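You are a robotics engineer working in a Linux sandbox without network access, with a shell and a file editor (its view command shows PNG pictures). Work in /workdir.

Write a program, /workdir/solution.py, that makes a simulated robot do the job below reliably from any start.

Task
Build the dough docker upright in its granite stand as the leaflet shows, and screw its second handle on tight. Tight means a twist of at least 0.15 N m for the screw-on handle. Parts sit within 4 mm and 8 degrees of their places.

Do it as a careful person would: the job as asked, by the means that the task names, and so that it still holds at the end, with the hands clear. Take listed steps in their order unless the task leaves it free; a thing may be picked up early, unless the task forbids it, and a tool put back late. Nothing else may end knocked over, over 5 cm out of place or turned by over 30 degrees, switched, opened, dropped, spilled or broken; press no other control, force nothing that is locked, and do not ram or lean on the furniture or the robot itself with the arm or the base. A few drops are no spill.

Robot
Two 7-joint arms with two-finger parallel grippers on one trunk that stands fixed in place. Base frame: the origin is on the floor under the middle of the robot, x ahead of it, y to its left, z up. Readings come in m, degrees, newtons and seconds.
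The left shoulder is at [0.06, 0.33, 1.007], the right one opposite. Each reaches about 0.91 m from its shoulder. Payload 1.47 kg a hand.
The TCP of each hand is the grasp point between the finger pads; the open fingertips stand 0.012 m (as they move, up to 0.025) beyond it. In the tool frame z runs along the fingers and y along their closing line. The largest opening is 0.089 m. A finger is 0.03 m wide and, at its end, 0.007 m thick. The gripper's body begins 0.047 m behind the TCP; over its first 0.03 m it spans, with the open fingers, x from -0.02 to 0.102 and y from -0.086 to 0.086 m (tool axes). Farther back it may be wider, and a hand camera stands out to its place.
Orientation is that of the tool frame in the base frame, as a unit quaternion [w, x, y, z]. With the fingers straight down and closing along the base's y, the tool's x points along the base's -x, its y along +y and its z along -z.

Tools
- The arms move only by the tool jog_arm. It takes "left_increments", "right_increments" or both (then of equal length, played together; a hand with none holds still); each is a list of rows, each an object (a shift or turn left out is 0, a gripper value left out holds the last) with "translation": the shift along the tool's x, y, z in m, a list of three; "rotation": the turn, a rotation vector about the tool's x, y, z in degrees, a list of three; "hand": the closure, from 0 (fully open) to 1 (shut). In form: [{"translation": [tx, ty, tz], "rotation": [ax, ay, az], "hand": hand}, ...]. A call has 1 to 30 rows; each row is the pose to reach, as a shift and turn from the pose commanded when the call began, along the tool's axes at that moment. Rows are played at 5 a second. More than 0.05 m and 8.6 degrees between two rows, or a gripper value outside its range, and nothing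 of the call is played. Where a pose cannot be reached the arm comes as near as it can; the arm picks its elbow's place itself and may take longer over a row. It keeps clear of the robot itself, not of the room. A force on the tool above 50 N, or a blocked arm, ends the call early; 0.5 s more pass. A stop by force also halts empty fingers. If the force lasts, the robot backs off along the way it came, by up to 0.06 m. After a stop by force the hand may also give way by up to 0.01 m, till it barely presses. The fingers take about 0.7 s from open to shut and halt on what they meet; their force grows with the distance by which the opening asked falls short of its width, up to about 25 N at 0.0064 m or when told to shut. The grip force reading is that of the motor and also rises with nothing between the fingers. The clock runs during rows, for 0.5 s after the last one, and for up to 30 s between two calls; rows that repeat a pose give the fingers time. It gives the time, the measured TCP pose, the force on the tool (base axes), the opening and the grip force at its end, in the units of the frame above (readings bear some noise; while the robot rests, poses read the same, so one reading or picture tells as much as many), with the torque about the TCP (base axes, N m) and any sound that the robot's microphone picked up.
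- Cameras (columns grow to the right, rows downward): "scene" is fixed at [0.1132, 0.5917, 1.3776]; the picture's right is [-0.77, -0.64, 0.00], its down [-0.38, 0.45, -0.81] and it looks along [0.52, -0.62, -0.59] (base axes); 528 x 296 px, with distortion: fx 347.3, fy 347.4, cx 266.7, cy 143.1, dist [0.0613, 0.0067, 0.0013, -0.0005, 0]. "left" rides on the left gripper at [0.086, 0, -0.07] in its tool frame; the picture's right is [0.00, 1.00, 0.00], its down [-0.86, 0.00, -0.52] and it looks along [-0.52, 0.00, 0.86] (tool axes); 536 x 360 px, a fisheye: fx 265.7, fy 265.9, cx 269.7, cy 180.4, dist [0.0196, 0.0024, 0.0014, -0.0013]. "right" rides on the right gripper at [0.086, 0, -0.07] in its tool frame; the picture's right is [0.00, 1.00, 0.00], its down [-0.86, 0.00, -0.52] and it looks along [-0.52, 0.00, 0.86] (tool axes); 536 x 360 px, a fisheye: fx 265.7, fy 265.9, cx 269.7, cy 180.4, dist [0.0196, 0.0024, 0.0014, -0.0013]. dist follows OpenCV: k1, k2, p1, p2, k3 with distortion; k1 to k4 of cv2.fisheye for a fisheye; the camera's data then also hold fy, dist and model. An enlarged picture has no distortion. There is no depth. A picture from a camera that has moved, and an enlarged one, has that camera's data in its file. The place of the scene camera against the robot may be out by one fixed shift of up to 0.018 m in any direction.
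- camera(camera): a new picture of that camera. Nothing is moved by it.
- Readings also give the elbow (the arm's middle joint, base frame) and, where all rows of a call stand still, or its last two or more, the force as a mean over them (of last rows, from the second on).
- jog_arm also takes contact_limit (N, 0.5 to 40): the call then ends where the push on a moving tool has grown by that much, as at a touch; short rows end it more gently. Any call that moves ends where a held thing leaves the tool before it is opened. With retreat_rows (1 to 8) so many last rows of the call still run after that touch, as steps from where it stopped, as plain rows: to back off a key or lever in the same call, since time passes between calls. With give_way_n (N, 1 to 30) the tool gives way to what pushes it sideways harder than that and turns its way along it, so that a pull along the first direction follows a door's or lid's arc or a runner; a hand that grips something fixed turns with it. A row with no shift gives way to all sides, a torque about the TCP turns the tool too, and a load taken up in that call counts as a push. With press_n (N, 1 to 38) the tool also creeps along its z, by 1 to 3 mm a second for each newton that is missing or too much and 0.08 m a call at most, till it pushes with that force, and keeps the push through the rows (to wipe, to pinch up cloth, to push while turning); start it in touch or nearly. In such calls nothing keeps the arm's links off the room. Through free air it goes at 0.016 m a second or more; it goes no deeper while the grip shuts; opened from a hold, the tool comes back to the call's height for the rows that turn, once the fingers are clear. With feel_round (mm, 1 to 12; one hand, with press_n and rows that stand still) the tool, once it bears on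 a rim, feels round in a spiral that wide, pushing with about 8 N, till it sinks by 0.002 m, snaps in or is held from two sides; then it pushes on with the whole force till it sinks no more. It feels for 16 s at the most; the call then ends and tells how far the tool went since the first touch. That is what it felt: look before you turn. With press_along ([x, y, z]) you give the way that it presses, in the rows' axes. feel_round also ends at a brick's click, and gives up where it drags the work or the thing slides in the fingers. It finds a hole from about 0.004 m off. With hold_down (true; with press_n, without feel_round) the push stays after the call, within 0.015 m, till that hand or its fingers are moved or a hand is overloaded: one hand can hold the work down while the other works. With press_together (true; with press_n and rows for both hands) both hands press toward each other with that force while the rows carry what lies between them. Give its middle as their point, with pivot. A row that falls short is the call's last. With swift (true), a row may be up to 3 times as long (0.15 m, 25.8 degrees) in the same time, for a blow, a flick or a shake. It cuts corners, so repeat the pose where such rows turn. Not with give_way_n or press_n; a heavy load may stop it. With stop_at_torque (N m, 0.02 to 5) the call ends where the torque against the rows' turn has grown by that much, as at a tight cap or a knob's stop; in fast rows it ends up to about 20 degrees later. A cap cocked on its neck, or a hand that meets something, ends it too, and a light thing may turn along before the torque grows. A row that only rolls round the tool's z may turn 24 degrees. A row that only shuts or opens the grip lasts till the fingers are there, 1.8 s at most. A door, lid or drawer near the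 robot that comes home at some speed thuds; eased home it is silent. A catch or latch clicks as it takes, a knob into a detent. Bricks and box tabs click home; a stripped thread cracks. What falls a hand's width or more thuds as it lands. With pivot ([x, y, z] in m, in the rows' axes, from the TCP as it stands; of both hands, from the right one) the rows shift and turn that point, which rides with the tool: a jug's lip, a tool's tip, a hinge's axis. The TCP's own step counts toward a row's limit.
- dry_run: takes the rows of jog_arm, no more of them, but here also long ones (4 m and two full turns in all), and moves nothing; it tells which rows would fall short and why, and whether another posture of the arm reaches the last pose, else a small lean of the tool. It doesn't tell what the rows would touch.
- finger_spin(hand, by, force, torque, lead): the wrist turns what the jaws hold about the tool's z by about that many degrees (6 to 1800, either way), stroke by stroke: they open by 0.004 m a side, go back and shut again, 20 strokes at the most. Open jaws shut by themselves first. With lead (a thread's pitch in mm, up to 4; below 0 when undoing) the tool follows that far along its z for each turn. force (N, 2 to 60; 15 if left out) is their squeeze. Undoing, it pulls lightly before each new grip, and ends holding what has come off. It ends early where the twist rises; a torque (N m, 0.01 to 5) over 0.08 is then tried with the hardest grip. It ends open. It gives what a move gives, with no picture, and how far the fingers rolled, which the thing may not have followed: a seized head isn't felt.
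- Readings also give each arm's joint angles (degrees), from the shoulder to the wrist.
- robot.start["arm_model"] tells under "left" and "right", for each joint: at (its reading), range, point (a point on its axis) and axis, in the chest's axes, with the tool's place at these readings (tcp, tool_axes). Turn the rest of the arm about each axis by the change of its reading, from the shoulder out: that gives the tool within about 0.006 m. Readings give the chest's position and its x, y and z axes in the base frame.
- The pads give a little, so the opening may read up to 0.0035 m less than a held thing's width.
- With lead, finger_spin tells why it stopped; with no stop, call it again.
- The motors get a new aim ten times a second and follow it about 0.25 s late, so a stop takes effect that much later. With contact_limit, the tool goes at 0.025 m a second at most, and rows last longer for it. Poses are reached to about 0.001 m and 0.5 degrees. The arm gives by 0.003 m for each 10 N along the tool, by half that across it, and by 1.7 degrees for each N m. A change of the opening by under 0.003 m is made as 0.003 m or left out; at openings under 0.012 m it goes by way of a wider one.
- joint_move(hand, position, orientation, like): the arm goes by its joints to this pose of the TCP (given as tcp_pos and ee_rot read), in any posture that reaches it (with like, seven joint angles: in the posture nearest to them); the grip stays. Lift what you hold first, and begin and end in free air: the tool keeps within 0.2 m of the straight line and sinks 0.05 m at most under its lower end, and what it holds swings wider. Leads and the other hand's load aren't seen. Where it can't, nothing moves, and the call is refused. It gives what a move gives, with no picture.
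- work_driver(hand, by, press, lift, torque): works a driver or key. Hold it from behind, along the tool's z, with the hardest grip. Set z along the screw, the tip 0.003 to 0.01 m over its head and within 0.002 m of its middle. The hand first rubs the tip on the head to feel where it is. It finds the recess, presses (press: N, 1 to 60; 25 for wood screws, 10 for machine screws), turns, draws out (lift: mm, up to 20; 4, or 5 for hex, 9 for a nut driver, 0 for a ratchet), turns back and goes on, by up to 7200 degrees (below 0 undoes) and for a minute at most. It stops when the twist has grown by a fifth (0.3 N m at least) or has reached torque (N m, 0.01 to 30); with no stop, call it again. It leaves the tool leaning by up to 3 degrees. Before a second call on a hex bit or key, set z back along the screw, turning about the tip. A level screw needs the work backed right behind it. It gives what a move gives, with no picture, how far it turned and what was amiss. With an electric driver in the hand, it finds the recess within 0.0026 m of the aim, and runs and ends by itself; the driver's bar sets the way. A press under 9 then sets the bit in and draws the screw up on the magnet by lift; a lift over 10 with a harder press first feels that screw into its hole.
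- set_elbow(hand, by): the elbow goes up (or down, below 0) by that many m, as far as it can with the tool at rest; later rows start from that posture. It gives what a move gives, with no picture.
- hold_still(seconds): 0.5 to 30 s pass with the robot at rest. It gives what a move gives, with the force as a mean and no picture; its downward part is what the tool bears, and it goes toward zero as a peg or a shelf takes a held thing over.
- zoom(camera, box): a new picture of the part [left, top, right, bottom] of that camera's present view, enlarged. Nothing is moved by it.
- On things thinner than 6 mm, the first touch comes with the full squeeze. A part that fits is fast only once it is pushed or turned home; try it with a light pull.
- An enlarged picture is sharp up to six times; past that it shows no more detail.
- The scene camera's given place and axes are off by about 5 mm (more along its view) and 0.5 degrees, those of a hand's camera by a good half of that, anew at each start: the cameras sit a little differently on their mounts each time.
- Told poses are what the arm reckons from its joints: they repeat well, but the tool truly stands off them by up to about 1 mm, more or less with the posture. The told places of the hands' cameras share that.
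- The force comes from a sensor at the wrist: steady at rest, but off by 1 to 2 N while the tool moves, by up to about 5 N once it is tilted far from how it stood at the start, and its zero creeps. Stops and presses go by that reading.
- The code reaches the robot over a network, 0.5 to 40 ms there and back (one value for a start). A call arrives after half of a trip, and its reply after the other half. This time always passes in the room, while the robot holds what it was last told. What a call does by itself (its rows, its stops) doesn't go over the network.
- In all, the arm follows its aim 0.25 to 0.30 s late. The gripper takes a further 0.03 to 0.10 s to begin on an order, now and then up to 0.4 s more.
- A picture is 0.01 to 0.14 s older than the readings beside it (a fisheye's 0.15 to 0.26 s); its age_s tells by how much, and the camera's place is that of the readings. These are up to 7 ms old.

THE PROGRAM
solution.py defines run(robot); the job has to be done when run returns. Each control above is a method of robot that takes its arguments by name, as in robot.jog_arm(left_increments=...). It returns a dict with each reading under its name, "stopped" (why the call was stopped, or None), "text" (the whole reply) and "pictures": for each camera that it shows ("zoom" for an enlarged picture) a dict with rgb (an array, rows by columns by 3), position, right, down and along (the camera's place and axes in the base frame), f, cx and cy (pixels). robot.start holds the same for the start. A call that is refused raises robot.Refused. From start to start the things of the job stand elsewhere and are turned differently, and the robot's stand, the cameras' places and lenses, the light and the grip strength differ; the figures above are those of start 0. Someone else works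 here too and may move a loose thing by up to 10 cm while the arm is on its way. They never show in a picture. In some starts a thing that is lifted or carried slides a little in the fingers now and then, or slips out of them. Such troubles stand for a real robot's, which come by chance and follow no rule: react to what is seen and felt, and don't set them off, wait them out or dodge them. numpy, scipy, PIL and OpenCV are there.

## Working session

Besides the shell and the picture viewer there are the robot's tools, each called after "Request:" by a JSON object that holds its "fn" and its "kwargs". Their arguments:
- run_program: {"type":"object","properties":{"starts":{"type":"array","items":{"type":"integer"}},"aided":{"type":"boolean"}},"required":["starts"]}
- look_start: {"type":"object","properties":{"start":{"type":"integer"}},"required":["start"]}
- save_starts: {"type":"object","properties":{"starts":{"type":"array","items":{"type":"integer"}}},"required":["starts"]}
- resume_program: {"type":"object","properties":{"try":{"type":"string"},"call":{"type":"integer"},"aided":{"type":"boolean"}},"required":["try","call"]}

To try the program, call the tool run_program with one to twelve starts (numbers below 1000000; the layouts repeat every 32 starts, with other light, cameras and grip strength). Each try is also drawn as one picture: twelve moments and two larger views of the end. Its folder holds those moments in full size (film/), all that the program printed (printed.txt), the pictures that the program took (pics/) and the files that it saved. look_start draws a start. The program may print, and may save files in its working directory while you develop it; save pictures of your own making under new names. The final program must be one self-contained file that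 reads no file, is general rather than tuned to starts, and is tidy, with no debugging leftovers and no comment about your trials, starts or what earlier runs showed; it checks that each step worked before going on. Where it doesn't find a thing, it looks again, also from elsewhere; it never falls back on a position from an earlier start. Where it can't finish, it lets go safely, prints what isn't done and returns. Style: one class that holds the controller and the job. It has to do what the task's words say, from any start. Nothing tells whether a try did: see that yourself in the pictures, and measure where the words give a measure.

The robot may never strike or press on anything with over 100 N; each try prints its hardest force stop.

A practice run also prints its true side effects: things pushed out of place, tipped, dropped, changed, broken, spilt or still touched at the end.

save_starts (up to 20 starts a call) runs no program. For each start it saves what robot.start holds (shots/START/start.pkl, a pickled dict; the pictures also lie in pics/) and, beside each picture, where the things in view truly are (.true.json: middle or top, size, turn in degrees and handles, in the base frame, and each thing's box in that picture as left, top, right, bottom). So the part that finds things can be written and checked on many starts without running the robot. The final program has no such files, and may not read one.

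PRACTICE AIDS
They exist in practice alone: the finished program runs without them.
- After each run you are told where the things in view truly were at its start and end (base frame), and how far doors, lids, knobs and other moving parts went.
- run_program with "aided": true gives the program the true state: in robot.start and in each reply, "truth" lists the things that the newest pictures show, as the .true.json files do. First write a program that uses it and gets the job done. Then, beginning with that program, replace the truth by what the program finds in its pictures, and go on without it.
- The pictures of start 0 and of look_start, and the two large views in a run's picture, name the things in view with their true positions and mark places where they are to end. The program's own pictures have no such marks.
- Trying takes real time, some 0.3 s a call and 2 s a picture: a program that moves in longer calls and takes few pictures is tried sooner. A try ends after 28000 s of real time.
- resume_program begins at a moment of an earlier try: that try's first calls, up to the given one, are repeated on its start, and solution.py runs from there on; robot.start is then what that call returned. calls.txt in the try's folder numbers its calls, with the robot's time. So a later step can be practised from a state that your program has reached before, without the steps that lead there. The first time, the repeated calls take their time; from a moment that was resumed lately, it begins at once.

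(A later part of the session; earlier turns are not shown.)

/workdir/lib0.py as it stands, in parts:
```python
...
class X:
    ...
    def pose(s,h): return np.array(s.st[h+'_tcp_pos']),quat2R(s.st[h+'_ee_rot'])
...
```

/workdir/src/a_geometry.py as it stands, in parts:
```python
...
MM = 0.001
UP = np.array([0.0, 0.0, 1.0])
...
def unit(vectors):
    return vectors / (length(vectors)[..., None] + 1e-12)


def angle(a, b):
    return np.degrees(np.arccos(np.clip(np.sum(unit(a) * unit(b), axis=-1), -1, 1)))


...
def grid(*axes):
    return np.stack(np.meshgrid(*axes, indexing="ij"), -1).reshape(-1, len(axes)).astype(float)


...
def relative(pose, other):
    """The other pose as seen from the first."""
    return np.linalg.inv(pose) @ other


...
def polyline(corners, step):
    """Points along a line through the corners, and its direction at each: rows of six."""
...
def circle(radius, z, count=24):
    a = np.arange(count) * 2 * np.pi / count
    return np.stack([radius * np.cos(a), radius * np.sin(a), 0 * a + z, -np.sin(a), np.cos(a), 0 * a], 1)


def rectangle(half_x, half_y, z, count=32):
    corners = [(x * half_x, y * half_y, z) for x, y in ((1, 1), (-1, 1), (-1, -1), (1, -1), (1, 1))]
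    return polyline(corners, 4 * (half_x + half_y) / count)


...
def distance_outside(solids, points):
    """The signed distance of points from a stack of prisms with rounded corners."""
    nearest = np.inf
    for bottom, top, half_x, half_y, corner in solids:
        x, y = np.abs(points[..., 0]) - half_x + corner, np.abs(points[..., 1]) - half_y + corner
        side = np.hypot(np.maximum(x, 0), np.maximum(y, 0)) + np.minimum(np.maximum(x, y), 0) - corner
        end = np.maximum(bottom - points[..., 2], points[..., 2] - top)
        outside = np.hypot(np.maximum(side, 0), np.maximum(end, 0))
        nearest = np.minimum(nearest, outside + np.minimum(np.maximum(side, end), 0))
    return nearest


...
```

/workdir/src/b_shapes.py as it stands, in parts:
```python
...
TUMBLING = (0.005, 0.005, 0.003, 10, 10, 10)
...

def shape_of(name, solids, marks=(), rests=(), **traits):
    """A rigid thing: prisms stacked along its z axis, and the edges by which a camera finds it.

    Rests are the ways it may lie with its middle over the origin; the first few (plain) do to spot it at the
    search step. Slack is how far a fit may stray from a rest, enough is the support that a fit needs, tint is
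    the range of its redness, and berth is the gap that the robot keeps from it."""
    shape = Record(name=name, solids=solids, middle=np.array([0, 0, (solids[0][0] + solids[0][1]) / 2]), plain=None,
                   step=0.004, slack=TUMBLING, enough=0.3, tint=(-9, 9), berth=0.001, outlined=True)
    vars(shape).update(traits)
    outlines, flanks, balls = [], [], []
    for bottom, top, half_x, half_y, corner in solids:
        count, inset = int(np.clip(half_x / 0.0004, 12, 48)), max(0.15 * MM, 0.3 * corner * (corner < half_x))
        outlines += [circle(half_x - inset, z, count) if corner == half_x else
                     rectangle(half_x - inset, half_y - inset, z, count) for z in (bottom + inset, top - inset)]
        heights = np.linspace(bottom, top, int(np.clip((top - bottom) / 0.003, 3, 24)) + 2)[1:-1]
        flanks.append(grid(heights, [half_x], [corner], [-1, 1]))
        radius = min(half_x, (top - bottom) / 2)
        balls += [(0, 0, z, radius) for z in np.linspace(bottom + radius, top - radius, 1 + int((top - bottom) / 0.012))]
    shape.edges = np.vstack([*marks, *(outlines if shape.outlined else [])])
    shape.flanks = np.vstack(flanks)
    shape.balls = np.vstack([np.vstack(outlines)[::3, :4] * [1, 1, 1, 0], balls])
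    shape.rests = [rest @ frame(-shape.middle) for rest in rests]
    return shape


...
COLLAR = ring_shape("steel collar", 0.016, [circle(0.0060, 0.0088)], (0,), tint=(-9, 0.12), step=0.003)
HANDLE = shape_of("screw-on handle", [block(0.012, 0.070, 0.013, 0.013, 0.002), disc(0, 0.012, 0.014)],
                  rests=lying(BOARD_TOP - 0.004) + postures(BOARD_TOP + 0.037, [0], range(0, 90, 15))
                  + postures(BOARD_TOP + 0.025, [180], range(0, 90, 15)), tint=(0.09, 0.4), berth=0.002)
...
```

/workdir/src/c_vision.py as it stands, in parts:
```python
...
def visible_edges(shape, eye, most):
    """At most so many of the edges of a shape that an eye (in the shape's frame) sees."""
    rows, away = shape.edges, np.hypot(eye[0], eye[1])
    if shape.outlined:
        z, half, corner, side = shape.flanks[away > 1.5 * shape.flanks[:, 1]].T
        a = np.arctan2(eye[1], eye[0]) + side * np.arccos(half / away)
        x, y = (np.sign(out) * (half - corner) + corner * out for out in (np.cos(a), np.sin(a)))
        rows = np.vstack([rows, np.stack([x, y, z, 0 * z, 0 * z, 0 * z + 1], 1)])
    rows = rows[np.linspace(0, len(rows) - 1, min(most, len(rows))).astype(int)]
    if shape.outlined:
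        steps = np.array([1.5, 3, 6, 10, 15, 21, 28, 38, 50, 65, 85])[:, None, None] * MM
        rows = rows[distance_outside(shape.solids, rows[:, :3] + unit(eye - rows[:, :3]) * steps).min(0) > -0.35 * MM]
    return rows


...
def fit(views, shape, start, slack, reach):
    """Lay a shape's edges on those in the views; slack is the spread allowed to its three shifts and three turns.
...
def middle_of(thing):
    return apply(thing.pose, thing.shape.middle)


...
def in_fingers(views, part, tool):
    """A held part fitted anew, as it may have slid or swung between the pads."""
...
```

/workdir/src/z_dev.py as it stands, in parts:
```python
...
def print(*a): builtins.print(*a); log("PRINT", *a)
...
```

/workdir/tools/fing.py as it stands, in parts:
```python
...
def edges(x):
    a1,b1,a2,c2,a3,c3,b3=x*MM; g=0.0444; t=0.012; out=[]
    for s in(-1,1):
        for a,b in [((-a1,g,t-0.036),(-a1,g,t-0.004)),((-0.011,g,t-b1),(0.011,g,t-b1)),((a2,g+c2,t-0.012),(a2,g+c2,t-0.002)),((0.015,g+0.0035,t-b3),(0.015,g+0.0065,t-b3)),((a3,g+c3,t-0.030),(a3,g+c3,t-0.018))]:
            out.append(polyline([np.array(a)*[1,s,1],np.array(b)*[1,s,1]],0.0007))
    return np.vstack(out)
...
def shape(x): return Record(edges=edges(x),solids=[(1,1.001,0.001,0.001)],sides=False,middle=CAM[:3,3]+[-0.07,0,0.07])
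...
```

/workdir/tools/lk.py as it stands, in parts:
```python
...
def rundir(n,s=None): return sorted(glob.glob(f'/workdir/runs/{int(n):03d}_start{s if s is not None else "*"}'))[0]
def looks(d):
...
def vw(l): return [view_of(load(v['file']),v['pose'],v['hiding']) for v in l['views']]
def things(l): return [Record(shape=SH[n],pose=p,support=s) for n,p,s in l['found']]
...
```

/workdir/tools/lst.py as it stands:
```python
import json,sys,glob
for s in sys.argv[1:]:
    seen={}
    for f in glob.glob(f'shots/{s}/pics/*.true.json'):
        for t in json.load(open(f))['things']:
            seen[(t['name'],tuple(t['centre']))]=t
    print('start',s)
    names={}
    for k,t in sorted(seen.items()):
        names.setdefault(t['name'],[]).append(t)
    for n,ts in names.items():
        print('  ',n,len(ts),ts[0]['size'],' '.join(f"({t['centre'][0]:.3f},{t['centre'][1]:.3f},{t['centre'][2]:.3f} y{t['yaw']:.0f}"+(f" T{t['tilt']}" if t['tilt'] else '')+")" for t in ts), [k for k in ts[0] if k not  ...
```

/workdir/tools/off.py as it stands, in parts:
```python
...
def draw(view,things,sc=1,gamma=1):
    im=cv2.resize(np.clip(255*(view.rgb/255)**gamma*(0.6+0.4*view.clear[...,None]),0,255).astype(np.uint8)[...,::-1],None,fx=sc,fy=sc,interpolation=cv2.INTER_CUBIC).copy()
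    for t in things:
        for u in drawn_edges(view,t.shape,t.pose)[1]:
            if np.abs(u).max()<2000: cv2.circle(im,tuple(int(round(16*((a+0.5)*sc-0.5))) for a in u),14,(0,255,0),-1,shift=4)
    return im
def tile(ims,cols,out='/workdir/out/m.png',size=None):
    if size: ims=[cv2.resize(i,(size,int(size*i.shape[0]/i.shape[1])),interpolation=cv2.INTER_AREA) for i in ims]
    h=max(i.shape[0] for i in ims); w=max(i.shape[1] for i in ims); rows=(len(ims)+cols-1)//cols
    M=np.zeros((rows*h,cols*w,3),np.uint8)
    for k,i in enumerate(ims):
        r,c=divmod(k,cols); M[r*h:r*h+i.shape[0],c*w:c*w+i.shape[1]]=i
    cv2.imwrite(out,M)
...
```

```bash
cd /workdir; tail -5 runs/017_start13/calls.txt; ls -la --time-style=full-iso runs/017_start13/ runs/017_start13/pics | head -30; ls runs/017_start13/pics | wc -l; for i in 0 1 2 3 4 5 6 7 8 9 10 11 12 13 14 15; do python tools/lst.py $i | cut -c1-330; done 2>&1 | grep -v -E "leaflet|cloth" | head -90
```

```text
540 810.3 s hold_still
541 810.4 s zoom
542 811.5 s jog_arm
543 813.2 s jog_arm
544 817.3 s joint_move
runs/017_start13/:
total 2044
drwxr-xr-x  4 agent agent    4096 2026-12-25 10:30:23.492127883 +0000 .
drwxr-xr-x 21 agent agent    4096 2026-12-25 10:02:25.844102884 +0000 ..
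-rw-r--r--  1 agent agent   11081 1970-01-01 00:00:00.000000000 +0000 calls.txt
drwxr-xr-x  2 agent agent    4096 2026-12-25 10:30:23.348127881 +0000 film
-rw-r--r--  1 agent agent 1343249 1970-01-01 00:00:00.000000000 +0000 film.png
-rw-r--r--  1 agent agent   92197 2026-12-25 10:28:13.884125952 +0000 log.txt
-rw-r--r--  1 agent agent  543867 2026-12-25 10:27:16.668125099 +0000 looks.pkl
drwxr-xr-x  2 agent agent   12288 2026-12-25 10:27:16.519146727 +0000 pics
-rw-r--r--  1 agent agent     297 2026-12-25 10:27:35.176125375 +0000 printed.txt
-rw-r--r--  1 agent agent   62244 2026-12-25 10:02:25.854005484 +0000 solution.py

runs/017_start13/pics:
total 36528
drwxr-xr-x 2 agent agent  12288 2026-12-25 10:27:16.519146727 +0000 .
drwxr-xr-x 4 agent agent   4096 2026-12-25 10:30:23.492127883 +0000 ..
-rw-r--r-- 1 agent agent    268 1970-01-01 00:00:00.000000000 +0000 000_left.json
-rw-r--r-- 1 agent agent 299666 1970-01-01 00:00:00.000000000 +0000 000_left.png
-rw-r--r-- 1 agent agent    270 1970-01-01 00:00:00.000000000 +0000 000_right.json
-rw-r--r-- 1 agent agent 256040 1970-01-01 00:00:00.000000000 +0000 000_right.png
-rw-r--r-- 1 agent agent    276 1970-01-01 00:00:00.000000000 +0000 000_scene.json
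-rw-r--r-- 1 agent agent 250067 1970-01-01 00:00:00.000000000 +0000 000_scene.png
-rw-r--r-- 1 agent agent    201 1970-01-01 00:00:00.000000000 +0000 007_zoom.json
-rw-r--r-- 1 agent agent 421950 1970-01-01 00:00:00.000000000 +0000 007_zoom.png
-rw-r--r-- 1 agent agent    202 1970-01-01 00:00:00.000000000 +0000 008_zoom.json
-rw-r--r-- 1 agent agent 415959 1970-01-01 00:00:00.000000000 +0000 008_zoom.png
-rw-r--r-- 1 agent agent    201 1970-01-01 00:00:00.000000000 +0000 013_zoom.json
-rw-r--r-- 1 agent agent 339465 1970-01-01 00:00:00.000000000 +0000 013_zoom.png
-rw-r--r-- 1 agent agent    203 1970-01-01 00:00:00.000000000 +0000 014_zoom.json
210
start 0
   docker axle 1 [0.032, 0.032, 0.211] (0.751,-0.550,0.853 y-85) []
   granite stand 1 [0.12, 0.12, 0.042] (0.675,-0.051,0.761 y-86) []
   red spacer 6 [0.03, 0.03, 0.009] (0.483,-0.550,0.750 y-75 T25) (0.489,-0.445,0.752 y-21) (0.532,-0.293,0.752 y-134) (0.630,-0.279,0.749 y176 T20) (0.639,-0.495,0.752 y-32) (0.651,-0.335,0.752 y122) []
   spiked wheel 7 [0.056, 0.056, 0.009] (0.483,0.240,0.752 y-150) (0.535,0.326,0.752 y-92) (0.566,0.241,0.752 y-178) (0.632,0.114,0.752 y-18) (0.649,0.323,0.752 y-95) (0.694,0.228,0.752 y126) (0.778,0.225,0.752 y170) []
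   steel collar 1 [0.032, 0.032, 0.009] (0.645,-0.403,0.752 y79) []
start 1
   docker axle 1 [0.032, 0.032, 0.211] (0.725,-0.256,0.853 y148) []
   granite stand 1 [0.12, 0.12, 0.042] (0.642,0.010,0.761 y27) []
   red spacer 6 [0.03, 0.03, 0.009] (0.449,-0.309,0.752 y28) (0.506,-0.400,0.752 y-63) (0.591,-0.451,0.750 y97 T24) (0.595,-0.400,0.752 y44) (0.605,-0.303,0.752 y-101) (0.634,-0.205,0.752 y-120) []
   spiked wheel 7 [0.056, 0.056, 0.009] (0.424,0.406,0.751 y-20 T19) (0.455,0.217,0.752 y129) (0.490,0.315,0.752 y-90) (0.524,0.434,0.752 y49) (0.550,0.207,0.752 y-57) (0.566,0.309,0.752 y167) (0.670,0.377,0.752 y-32) []
   steel collar 1 [0.032, 0.032, 0.009] (0.433,-0.395,0.752 y-134) []
start 2
   docker axle 1 [0.032, 0.032, 0.211] (0.776,-0.398,0.845 y-115) []
   granite stand 1 [0.12, 0.12, 0.042] (0.596,-0.088,0.761 y72) []
   red spacer 6 [0.03, 0.03, 0.009] (0.423,-0.466,0.750 y-82 T22) (0.471,-0.383,0.752 y171) (0.522,-0.466,0.752 y45) (0.544,-0.368,0.752 y-178) (0.552,-0.247,0.752 y-51) (0.637,-0.352,0.752 y-36) []
   spiked wheel 7 [0.056, 0.056, 0.009] (0.440,0.187,0.752 y-57) (0.444,0.294,0.752 y-30) (0.451,0.394,0.752 y138) (0.545,0.185,0.752 y-179) (0.546,0.267,0.752 y21) (0.556,0.401,0.752 y11 T21) (0.719,0.222,0.752 y-130) []
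   steel collar 1 [0.032, 0.032, 0.009] (0.470,-0.239,0.752 y4) []
start 3
   docker axle 1 [0.032, 0.032, 0.211] (0.893,-0.352,0.845 y176) []
   granite stand 1 [0.12, 0.12, 0.042] (0.705,-0.113,0.761 y-120) []
   red spacer 6 [0.03, 0.03, 0.009] (0.538,-0.403,0.752 y33) (0.552,-0.465,0.752 y117) (0.634,-0.468,0.752 y-169) (0.641,-0.371,0.752 y83) (0.678,-0.541,0.752 y-117) (0.689,-0.279,0.750 y-70 T25) []
   spiked wheel 7 [0.056, 0.056, 0.009] (0.525,0.153,0.751 y-76 T19) (0.525,0.333,0.751 y-50 T19) (0.621,0.307,0.752 y-131) (0.702,0.097,0.752 y-79) (0.733,0.198,0.752 y13) (0.747,0.312,0.752 y3) (0.828,0.170,0.752 y-165) []
   steel collar 1 [0.032, 0.032, 0.009] (0.545,-0.550,0.751 y-173 T25) []
start 4
   docker axle 1 [0.032, 0.032, 0.211] (0.771,-0.251,0.845 y-42) []
   granite stand 1 [0.12, 0.12, 0.042] (0.562,0.048,0.761 y54) []
   red spacer 6 [0.03, 0.03, 0.009] (0.437,-0.265,0.752 y135) (0.453,-0.178,0.752 y-11) (0.488,-0.295,0.752 y82) (0.492,-0.401,0.750 y82 T23) (0.614,-0.394,0.752 y174) (0.637,-0.230,0.752 y3) []
   spiked wheel 7 [0.056, 0.056, 0.009] (0.452,0.489,0.752 y87) (0.477,0.353,0.752 y-2) (0.527,0.470,0.752 y-173) (0.557,0.397,0.752 y-4) (0.565,0.272,0.752 y-5) (0.640,0.361,0.752 y117) (0.697,0.227,0.750 y45 T17) []
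   steel collar 1 [0.032, 0.032, 0.009] (0.599,-0.345,0.752 y10) []
start 5
   docker axle 1 [0.032, 0.032, 0.211] (0.710,-0.196,0.853 y98) []
   granite stand 1 [0.12, 0.12, 0.042] (0.628,0.057,0.761 y-56) []
   red spacer 6 [0.03, 0.03, 0.009] (0.497,-0.344,0.752 y-93) (0.502,-0.389,0.752 y93) (0.520,-0.134,0.750 y125 T24) (0.601,-0.208,0.752 y-28) (0.638,-0.399,0.752 y-54) (0.676,-0.297,0.752 y-72) []
   spiked wheel 7 [0.056, 0.056, 0.009] (0.495,0.362,0.752 y-112) (0.513,0.236,0.751 y92 T18) (0.572,0.483,0.752 y-26) (0.608,0.392,0.752 y63) (0.631,0.255,0.752 y-110) (0.692,0.479,0.752 y142) (0.733,0.342,0.752 y-144) []
   steel collar 1 [0.032, 0.032, 0.009] (0.655,-0.226,0.752 y78) []
start 6
   docker axle 1 [0.032, 0.032, 0.211] (0.656,-0.522,0.821 y-85 T46) []
   granite stand 1 [0.12, 0.12, 0.042] (0.587,0.050,0.761 y127) []
   red spacer 6 [0.03, 0.03, 0.009] (0.476,-0.243,0.752 y4) (0.508,-0.355,0.752 y-50) (0.523,-0.182,0.750 y58 T25) (0.550,-0.291,0.752 y-137) (0.573,-0.438,0.752 y-36) (0.601,-0.297,0.752 y173) []
   spiked wheel 7 [0.056, 0.056, 0.009] (0.387,0.189,0.752 y176) (0.418,0.433,0.752 y-58) (0.423,0.276,0.752 y31) (0.527,0.210,0.752 y-137) (0.540,0.315,0.752 y-90) (0.561,0.385,0.752 y2) (0.656,0.325,0.752 y180) []
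   steel collar 1 [0.032, 0.032, 0.009] (0.371,-0.319,0.750 y-141 T21) []
start 7
   docker axle 1 [0.032, 0.032, 0.211] (0.644,-0.143,0.853 y-45) []
   granite stand 1 [0.12, 0.12, 0.042] (0.532,0.076,0.761 y90) []
   red spacer 6 [0.03, 0.03, 0.009] (0.376,-0.189,0.752 y87) (0.382,-0.271,0.752 y143) (0.438,-0.341,0.752 y-180) (0.518,-0.186,0.752 y-16) (0.577,-0.251,0.752 y-4) (0.584,-0.163,0.752 y-34) []
   spiked wheel 7 [0.056, 0.056, 0.009] (0.376,0.478,0.751 y104 T20) (0.386,0.246,0.752 y-177) (0.403,0.356,0.752 y-122) (0.521,0.230,0.751 y-44 T19) (0.523,0.481,0.752 y4) (0.544,0.332,0.752 y-134) (0.641,0.318,0.752 y151) []
   steel collar 1 [0.032, 0.032, 0.009] (0.494,-0.402,0.744 y151) []
start 8
   docker axle 1 [0.032, 0.032, 0.211] (0.776,-0.213,0.853 y67) []
   granite stand 1 [0.12, 0.12, 0.042] (0.644,0.013,0.761 y106) []
   red spacer 6 [0.03, 0.03, 0.009] (0.472,-0.255,0.750 y-146 T21) (0.505,-0.437,0.752 y163) (0.528,-0.370,0.752 y-140) (0.595,-0.412,0.752 y144) (0.618,-0.312,0.752 y67) (0.695,-0.406,0.752 y74) []
   spiked wheel 7 [0.056, 0.056, 0.009] (0.471,0.210,0.750 y-67 T16) (0.508,0.330,0.752 y-4) (0.604,0.411,0.752 y-120) (0.617,0.229,0.752 y-168) (0.640,0.315,0.752 y-90) (0.702,0.417,0.752 y11) (0.742,0.316,0.752 y81) []
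   steel collar 1 [0.032, 0.032, 0.009] (0.559,-0.266,0.752 y-99) []
start 9
   docker axle 1 [0.032, 0.032, 0.211] (0.801,-0.009,0.758 y-85 T87) []
   granite stand 1 [0.12, 0.12, 0.042] (0.688,0.095,0.761 y144) []
   red spacer 6 [0.03, 0.03, 0.009] (0.523,-0.207,0.750 y57 T22) (0.584,-0.215,0.752 y56) (0.586,-0.292,0.752 y160) (0.649,-0.323,0.752 y-113) (0.727,-0.255,0.752 y43) (0.736,-0.313,0.752 y-27) []
   spiked wheel 7 [0.056, 0.056, 0.009] (0.528,0.354,0.752 y92) (0.550,0.462,0.752 y129) (0.596,0.249,0.752 y-180) (0.673,0.351,0.752 y-93) (0.706,0.470,0.752 y177) (0.708,0.275,0.752 y-97) (0.786,0.445,0.752 y-141) []
   steel collar 1 [0.032, 0.032, 0.009] (0.688,-0.400,0.751 y-100 T24) []
start 10
   docker axle 1 [0.032, 0.032, 0.211] (0.687,-0.521,0.820 y90 T46) []
   granite stand 1 [0.12, 0.12, 0.042] (0.607,-0.047,0.761 y30) []
   red spacer 6 [0.03, 0.03, 0.009] (0.437,-0.399,0.752 y119) (0.509,-0.403,0.752 y-173) (0.552,-0.182,0.751 y132 T31) (0.587,-0.453,0.750 y160 T21) (0.624,-0.349,0.752 y-132) (0.636,-0.245,0.752 y-12) []
   spiked wheel 7 [0.056, 0.056, 0.009] (0.432,0.332,0.752 y60) (0.485,0.244,0.752 y-91) (0.556,0.417,0.752 y125) (0.600,0.327,0.752 y-110) (0.609,0.240,0.752 y-149) (0.651,0.417,0.752 y-82) (0.698,0.329,0.752 y64) []
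   steel collar 1 [0.032, 0.032, 0.009] (0.433,-0.335,0.752 y-169) []
start 11
   docker axle 1 [0.032, 0.032, 0.211] (0.751,-0.313,0.853 y77) []
   granite stand 1 [0.12, 0.12, 0.042] (0.725,0.032,0.761 y93) []
   red spacer 6 [0.03, 0.03, 0.009] (0.486,-0.217,0.752 y80) (0.487,-0.447,0.752 y48 T32) (0.516,-0.361,0.752 y111) (0.595,-0.233,0.752 y-169) (0.650,-0.239,0.752 y-108) (0.686,-0.180,0.751 y5 T27) []
   spiked wheel 7 [0.056, 0.056, 0.009] (0.493,0.242,0.752 y89) (0.527,0.331,0.752 y-90) (0.552,0.417,0.752 y57) (0.639,0.444,0.752 y93) (0.651,0.193,0.750 y153 T17) (0.682,0.329,0.752 y-91) (0.766,0.389,0.752 y-24) []
   steel collar 1 [0.032, 0.032, 0.009] (0.678,-0.303,0.752 y-17) []
start 12
   docker axle 1 [0.032, 0.032, 0.211] (0.797,-0.358,0.845 y-112) []
   granite stand 1 [0.12, 0.12, 0.042] (0.552,-0.066,0.761 y167) []
   red spacer 6 [0.03, 0.03, 0.009] (0.428,-0.249,0.752 y-101) (0.482,-0.332,0.752 y9) (0.501,-0.477,0.752 y-169) (0.543,-0.229,0.750 y-112 T22) (0.552,-0.467,0.752 y100) (0.571,-0.303,0.752 y158) []
   spiked wheel 7 [0.056, 0.056, 0.009] (0.428,0.279,0.752 y7 T21) (0.445,0.366,0.752 y-99) (0.500,0.140,0.752 y-104) (0.590,0.153,0.752 y-143) (0.590,0.265,0.752 y-90) (0.590,0.353,0.752 y-90) (0.702,0.364,0.752 y156) []
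   steel collar 1 [0.032, 0.032, 0.009] (0.598,-0.411,0.752 y-56) []
start 13
   docker axle 1 [0.032, 0.032, 0.211] (0.799,-0.307,0.845 y119) []
   granite stand 1 [0.12, 0.12, 0.042] (0.641,-0.038,0.761 y93) []
   red spacer 6 [0.03, 0.03, 0.009] (0.422,-0.179,0.744 y127) (0.476,-0.246,0.752 y18) (0.558,-0.204,0.751 y-168 T30) (0.615,-0.198,0.750 y66 T21) (0.622,-0.301,0.752 y177) (0.643,-0.350,0.752 y75) []
   spiked wheel 7 [0.056, 0.056, 0.009] (0.424,0.190,0.751 y-90 T18) (0.428,0.333,0.752 y1 T21) (0.439,0.416,0.752 y1) (0.544,0.200,0.752 y-52) (0.561,0.358,0.752 y179) (0.622,0.443,0.752 y83) (0.715,0.372,0.752 y34) []
   steel collar 1 [0.032, 0.032, 0.009] (0.453,-0.418,0.752 y-98) []
start 14
   docker axle 1 [0.032, 0.032, 0.211] (0.793,-0.575,0.853 y81) []
   granite stand 1 [0.12, 0.12, 0.042] (0.644,-0.179,0.761 y-125) []
   red spacer 6 [0.03, 0.03, 0.009] (0.478,-0.543,0.752 y-25 T33) (0.539,-0.403,0.752 y-154) (0.545,-0.325,0.749 y40 T20) (0.574,-0.475,0.752 y-66) (0.643,-0.452,0.752 y-128) (0.680,-0.598,0.751 y-7 T30) []
   spiked wheel 7 [0.056, 0.056, 0.009] (0.480,0.249,0.752 y68) (0.530,0.057,0.752 y-88) (0.544,0.146,0.752 y-142) (0.631,0.043,0.752 y-31) (0.650,0.236,0.752 y-154) (0.681,0.139,0.752 y137) (0.781,0.170,0.752 y142) []
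   steel collar 1 [0.032, 0.032, 0.009] (0.562,-0.593,0.752 y137) []
```

```bash
cd /workdir; cat > tools/t1.py <<'E'
from lk import *
L=looks(rundir(17)); ims=[]
for l in L:
    if l['kind']=='in_fingers' and 'handle' in l['found'][0][0] and l['n']<540:
        v=vw(l)[0]; t=things(l)[0]; prior=Record(shape=HANDLE,pose=l['args'][0][1])
        print(l['n'],relative(t.pose,l['tool'])[:3,3],relative(prior.pose,l['tool'])[:3,3])
        a=draw(v,[],1.0,0.6); b=draw(v,[t],1.0,0.6); c=draw(v,[prior],1.0,0.6); ims+=[a,b,c]
tile(ims,3)
E
python tools/t1.py
```

```text
505 [-0.01679332  0.00062067  0.06348854] [-0.01809596 -0.00004751  0.06369827]
527 [-0.00194412  0.00054889  0.0658201 ] [-0.00299731  0.00048394  0.06570149]
531 [0.00013083 0.00018473 0.07036026] [-0.00146767  0.00002586  0.06532066]
```

View /workdir/out/m.png

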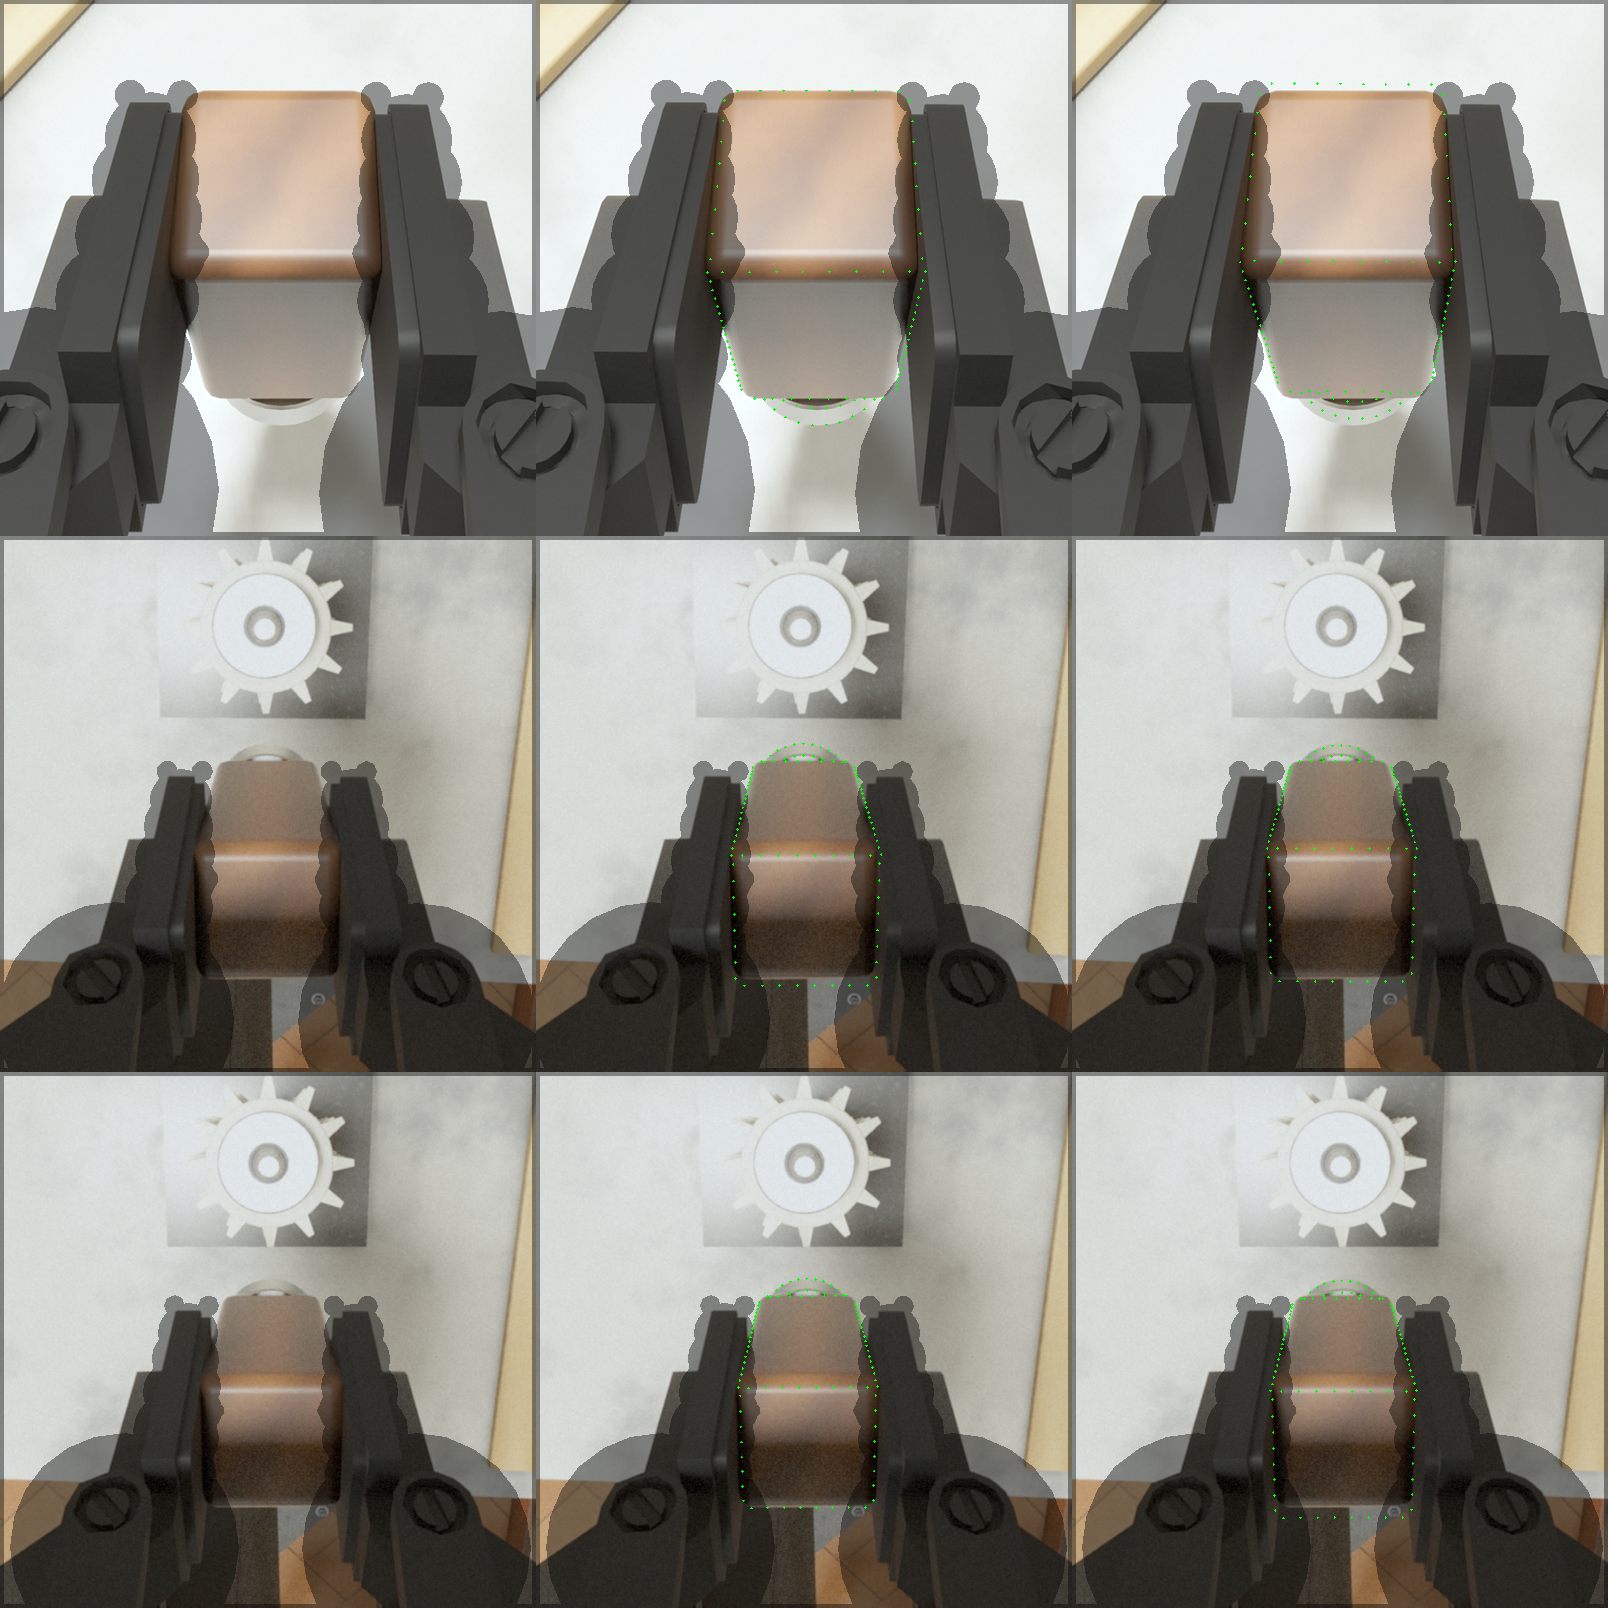

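```bash
cd /workdir; cp -r src old/src_ctx4; python - <<'E'
import re
p='src/b_shapes.py'; s=open(p).read()
old=s[s.index("    outlines, flanks, balls = [], [], []"):s.index("    shape.rests = [rest @")]
new='''    rims, curves, balls = [], [np.zeros((0, 10))], []
    for solid in solids:
        bottom, top, half_x, half_y, corner = solid
        count, inset = int(np.clip(half_x / 0.0004, 12, 48)), 0.15 * MM
        ends = [circle(half_x - inset, z, count) if corner == half_x else
                rectangle(half_x - inset, half_y - inset, z, count) for z in (bottom + inset, top - inset)]
        rims += [] if 0 < corner < half_x else ends
        curves.append(curved_edges(*solid))
        radius = min(half_x, (top - bottom) / 2)
        balls += [(0, 0, z, radius) for z in np.linspace(bottom + radius, top - radius, 1 + int((top - bottom) / 0.012))]
        balls += list(np.vstack(ends)[::3, :4] * [1, 1, 1, 0])
    shape.edges = np.vstack([*marks, *(rims if shape.outlined else [])])
    shape.curves = np.vstack(curves if shape.outlined else curves[0])
    shape.balls = np.array(balls)
'''
s=s.replace(old,new)
s=s.replace('''def shape_of(name''','''def curved_edges(bottom, top, half_x, half_y, corner):
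    """A prism's upright edges and, on a block with rounded corners, its level ones too.

    Rows: a point on the edge's core, its direction, the way out of the prism, and the radius."""
    core_x, core_y, rounded = half_x - corner, half_y - corner, 0 < corner < half_x
    low, high = bottom + corner * rounded, top - corner * rounded
    rows = []
    for x, y in grid((-1, 1), (-1, 1)):
        step = max(0.003, (high - low) / 24)
        lines = [([(x * core_x, y * core_y, low), (x * core_x, y * core_y, high)], (x, y, 0))]
        if rounded:
            z = high if y > 0 else low
            lines += [([(x * core_x, -core_y, z), (x * core_x, core_y, z)], (x, 0, y)),
                      ([(-core_x, x * core_y, z), (core_x, x * core_y, z)], (0, x, y))]
        rows += [np.r_[row, unit(np.array(out)), corner] for ends, out in lines for row in polyline(ends, step)]
    return np.array(rows)


def shape_of(name''')
s=s.replace("0.013, 0.013, 0.002)","0.013, 0.013, 0.003)")
open(p,'w').write(s)
p='src/c_vision.py'; s=open(p).read()
old=s[s.index("    rows, away = shape.edges"):s.index("    rows = rows[np.linspace(0, len(rows) - 1")]
new='''    core, along, out, radius = np.split(shape.curves, [3, 6, 9], axis=1)
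    across = unit(np.cross(along, eye - core))
    facing = np.sum(across * out, axis=1, keepdims=True)
    grazed = np.c_[core + radius * np.sign(facing) * across, along][np.abs(facing[:, 0]) > 0.707]
    rows = np.vstack([shape.edges, grazed])
'''
s=s.replace(old,new)
open(p,'w').write(s)
E
cat > tools/t1.py <<'E'
from lk import *
L=looks(rundir(17)); ims=[]
for l in L:
    if 'handle' in l['found'][0][0] and l['n']<540 and l['kind'] in('in_fingers','settled'):
        v=vw(l)[0]; t0=things(l)[0]
        if l['kind']=='in_fingers':
            prior=Record(shape=HANDLE,pose=l['args'][0][1]); t=in_fingers([v],prior,l['tool'])
            print(l['n'],'%.2f'%t.support,relative(t.pose,l['tool'])[:3,3],relative(prior.pose,l['tool'])[:3,3],angle(t.pose[:3,2],UP))
        else:
            t=fit([v],HANDLE,t0.pose,TUMBLING,0.002); print(l['n'],'%.2f'%t.support,middle_of(t),angle(t.pose[:3,2],UP),middle_of(t0))
        ims+=[draw(v,[t],1.0,0.6)]
tile(ims,4)
E
python tools/t1.py
```

```text
Traceback (most recent call last):
  File "/workdir/tools/t1.py", line 1, in <module>
    from lk import *
  File "/workdir/tools/lk.py", line 1, in <module>
    from off import *
  File "/workdir/tools/off.py", line 3, in <module>
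    for _f in sorted(glob.glob('/workdir/src/[a-y]_*.py')): exec(compile(open(_f).read(),_f,'exec'),globals())
                                                            ~~~~^^^^^^^^^^^^^^^^^^^^^^^^^^^^^^^^^^^^^^^^^^^^^^
  File "/workdir/src/b_shapes.py", line 92, in <module>
    WHEEL = ring_shape("spiked wheel", 0.028, [spiked_outline(), circle(0.0055, 0.0087)], (0, 10, 20), outlined=False,
  File "/workdir/src/b_shapes.py", line 78, in ring_shape
    return shape_of(name, [disc(0, RING_HEIGHT, radius)], marks, rests, plain=len(spins), **traits)
  File "/workdir/src/b_shapes.py", line 63, in shape_of
    shape.curves = np.vstack(curves if shape.outlined else curves[0])
                   ~~~~~~~~~^^^^^^^^^^^^^^^^^^^^^^^^^^^^^^^^^^^^^^^^^
ValueError: need at least one array to concatenate
```

View /workdir/out/m.png

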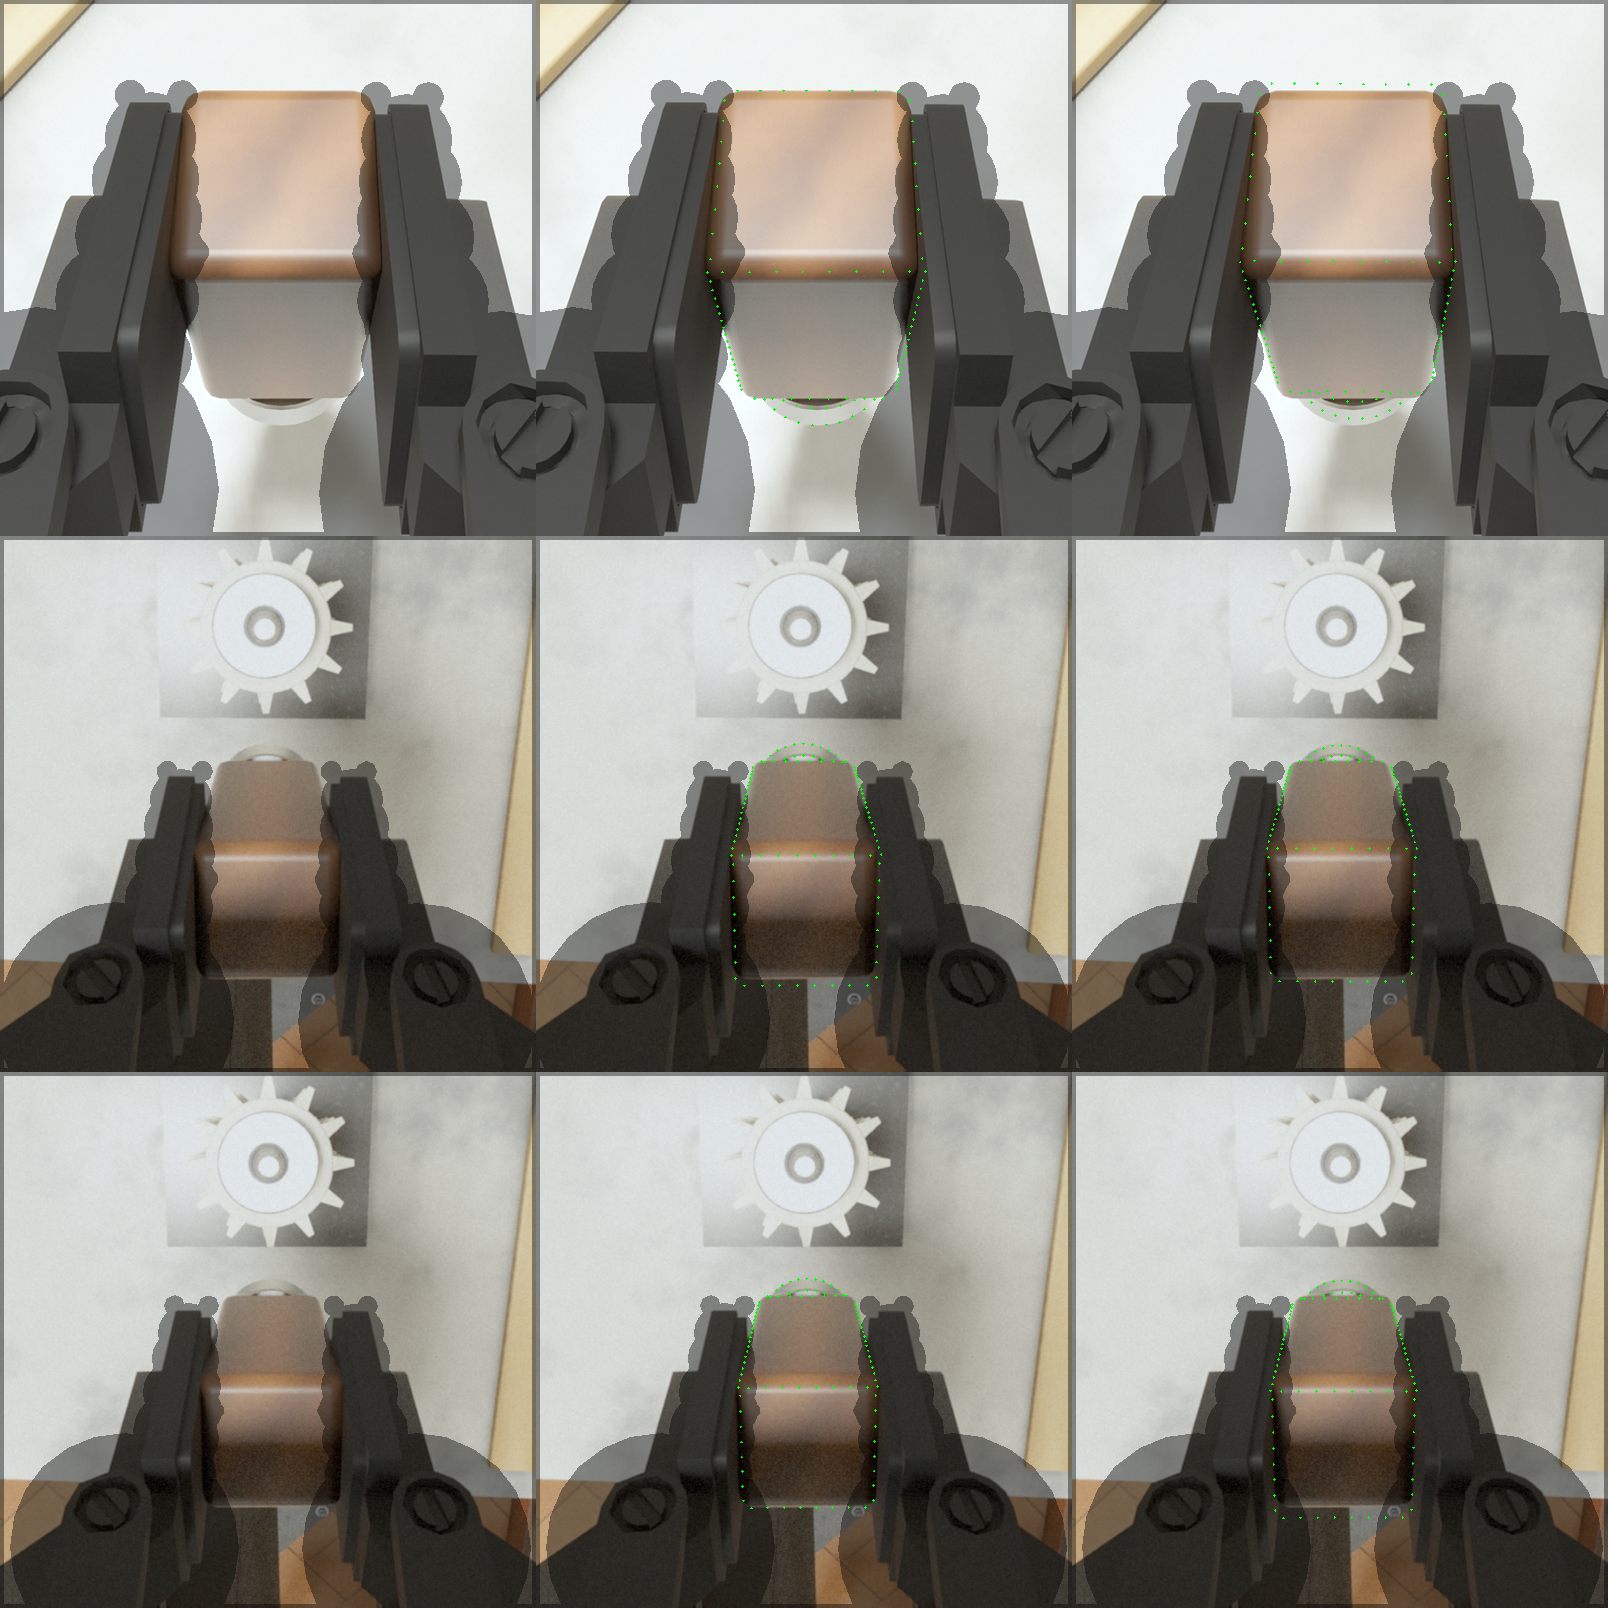

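```bash
cd /workdir; python - <<'E'
p='src/b_shapes.py'; s=open(p).read()
s=s.replace("else curves[0])","else curves[:1])")
open(p,'w').write(s)
p='src/a_geometry.py'; s=open(p).read()
old=s[s.index('    """The signed distance of points from a stack'):s.index("    return nearest\n")]
new='''    """The signed distance of points from a stack of prisms: discs, and blocks with sharp or rounded edges."""
    nearest = np.inf
    for bottom, top, half_x, half_y, corner in solids:
        rounding = corner * (corner < half_x)
        x, y = np.abs(points[..., 0]) - half_x + corner, np.abs(points[..., 1]) - half_y + corner
        side = np.hypot(np.maximum(x, 0), np.maximum(y, 0)) + np.minimum(np.maximum(x, y), 0) - corner + rounding
        end = np.maximum(bottom - points[..., 2], points[..., 2] - top) + rounding
        outside = np.hypot(np.maximum(side, 0), np.maximum(end, 0))
        nearest = np.minimum(nearest, outside + np.minimum(np.maximum(side, end), 0) - rounding)
'''
s=s.replace(old,new); open(p,'w').write(s)
E
sed -i 's/tile(ims,4)/tile(ims,4,size=400)/' tools/t1.py; python tools/t1.py
```

```text
492 0.68 [ 0.67796845 -0.25810351  0.76267855] 90.36644434546014 [ 0.67805433 -0.25793101  0.76241855]
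496 0.68 [ 0.67668323 -0.25906556  0.76065954] 91.33619075739178 [ 0.67708412 -0.25825721  0.76137987]
505 0.87 [-0.0173036  -0.00005592  0.06348714] [-0.01809596 -0.00004751  0.06369827] 0.40378001322788165
515 0.68 [0.49911975 0.06345867 0.77977944] 0.2967364521653586 [0.49957484 0.06311568 0.78099998]
519 0.76 [0.49875891 0.06339344 0.77919099] 0.4520488486409852 [0.4994088  0.06310961 0.78099995]
527 0.70 [-0.00259229  0.000131    0.06616112] [-0.00299731  0.00048394  0.06570149] 0.6209905694439309
531 0.72 [-0.00258306  0.00016803  0.06606624] [-0.00146767  0.00002586  0.06532066] 0.7409017049997644
```

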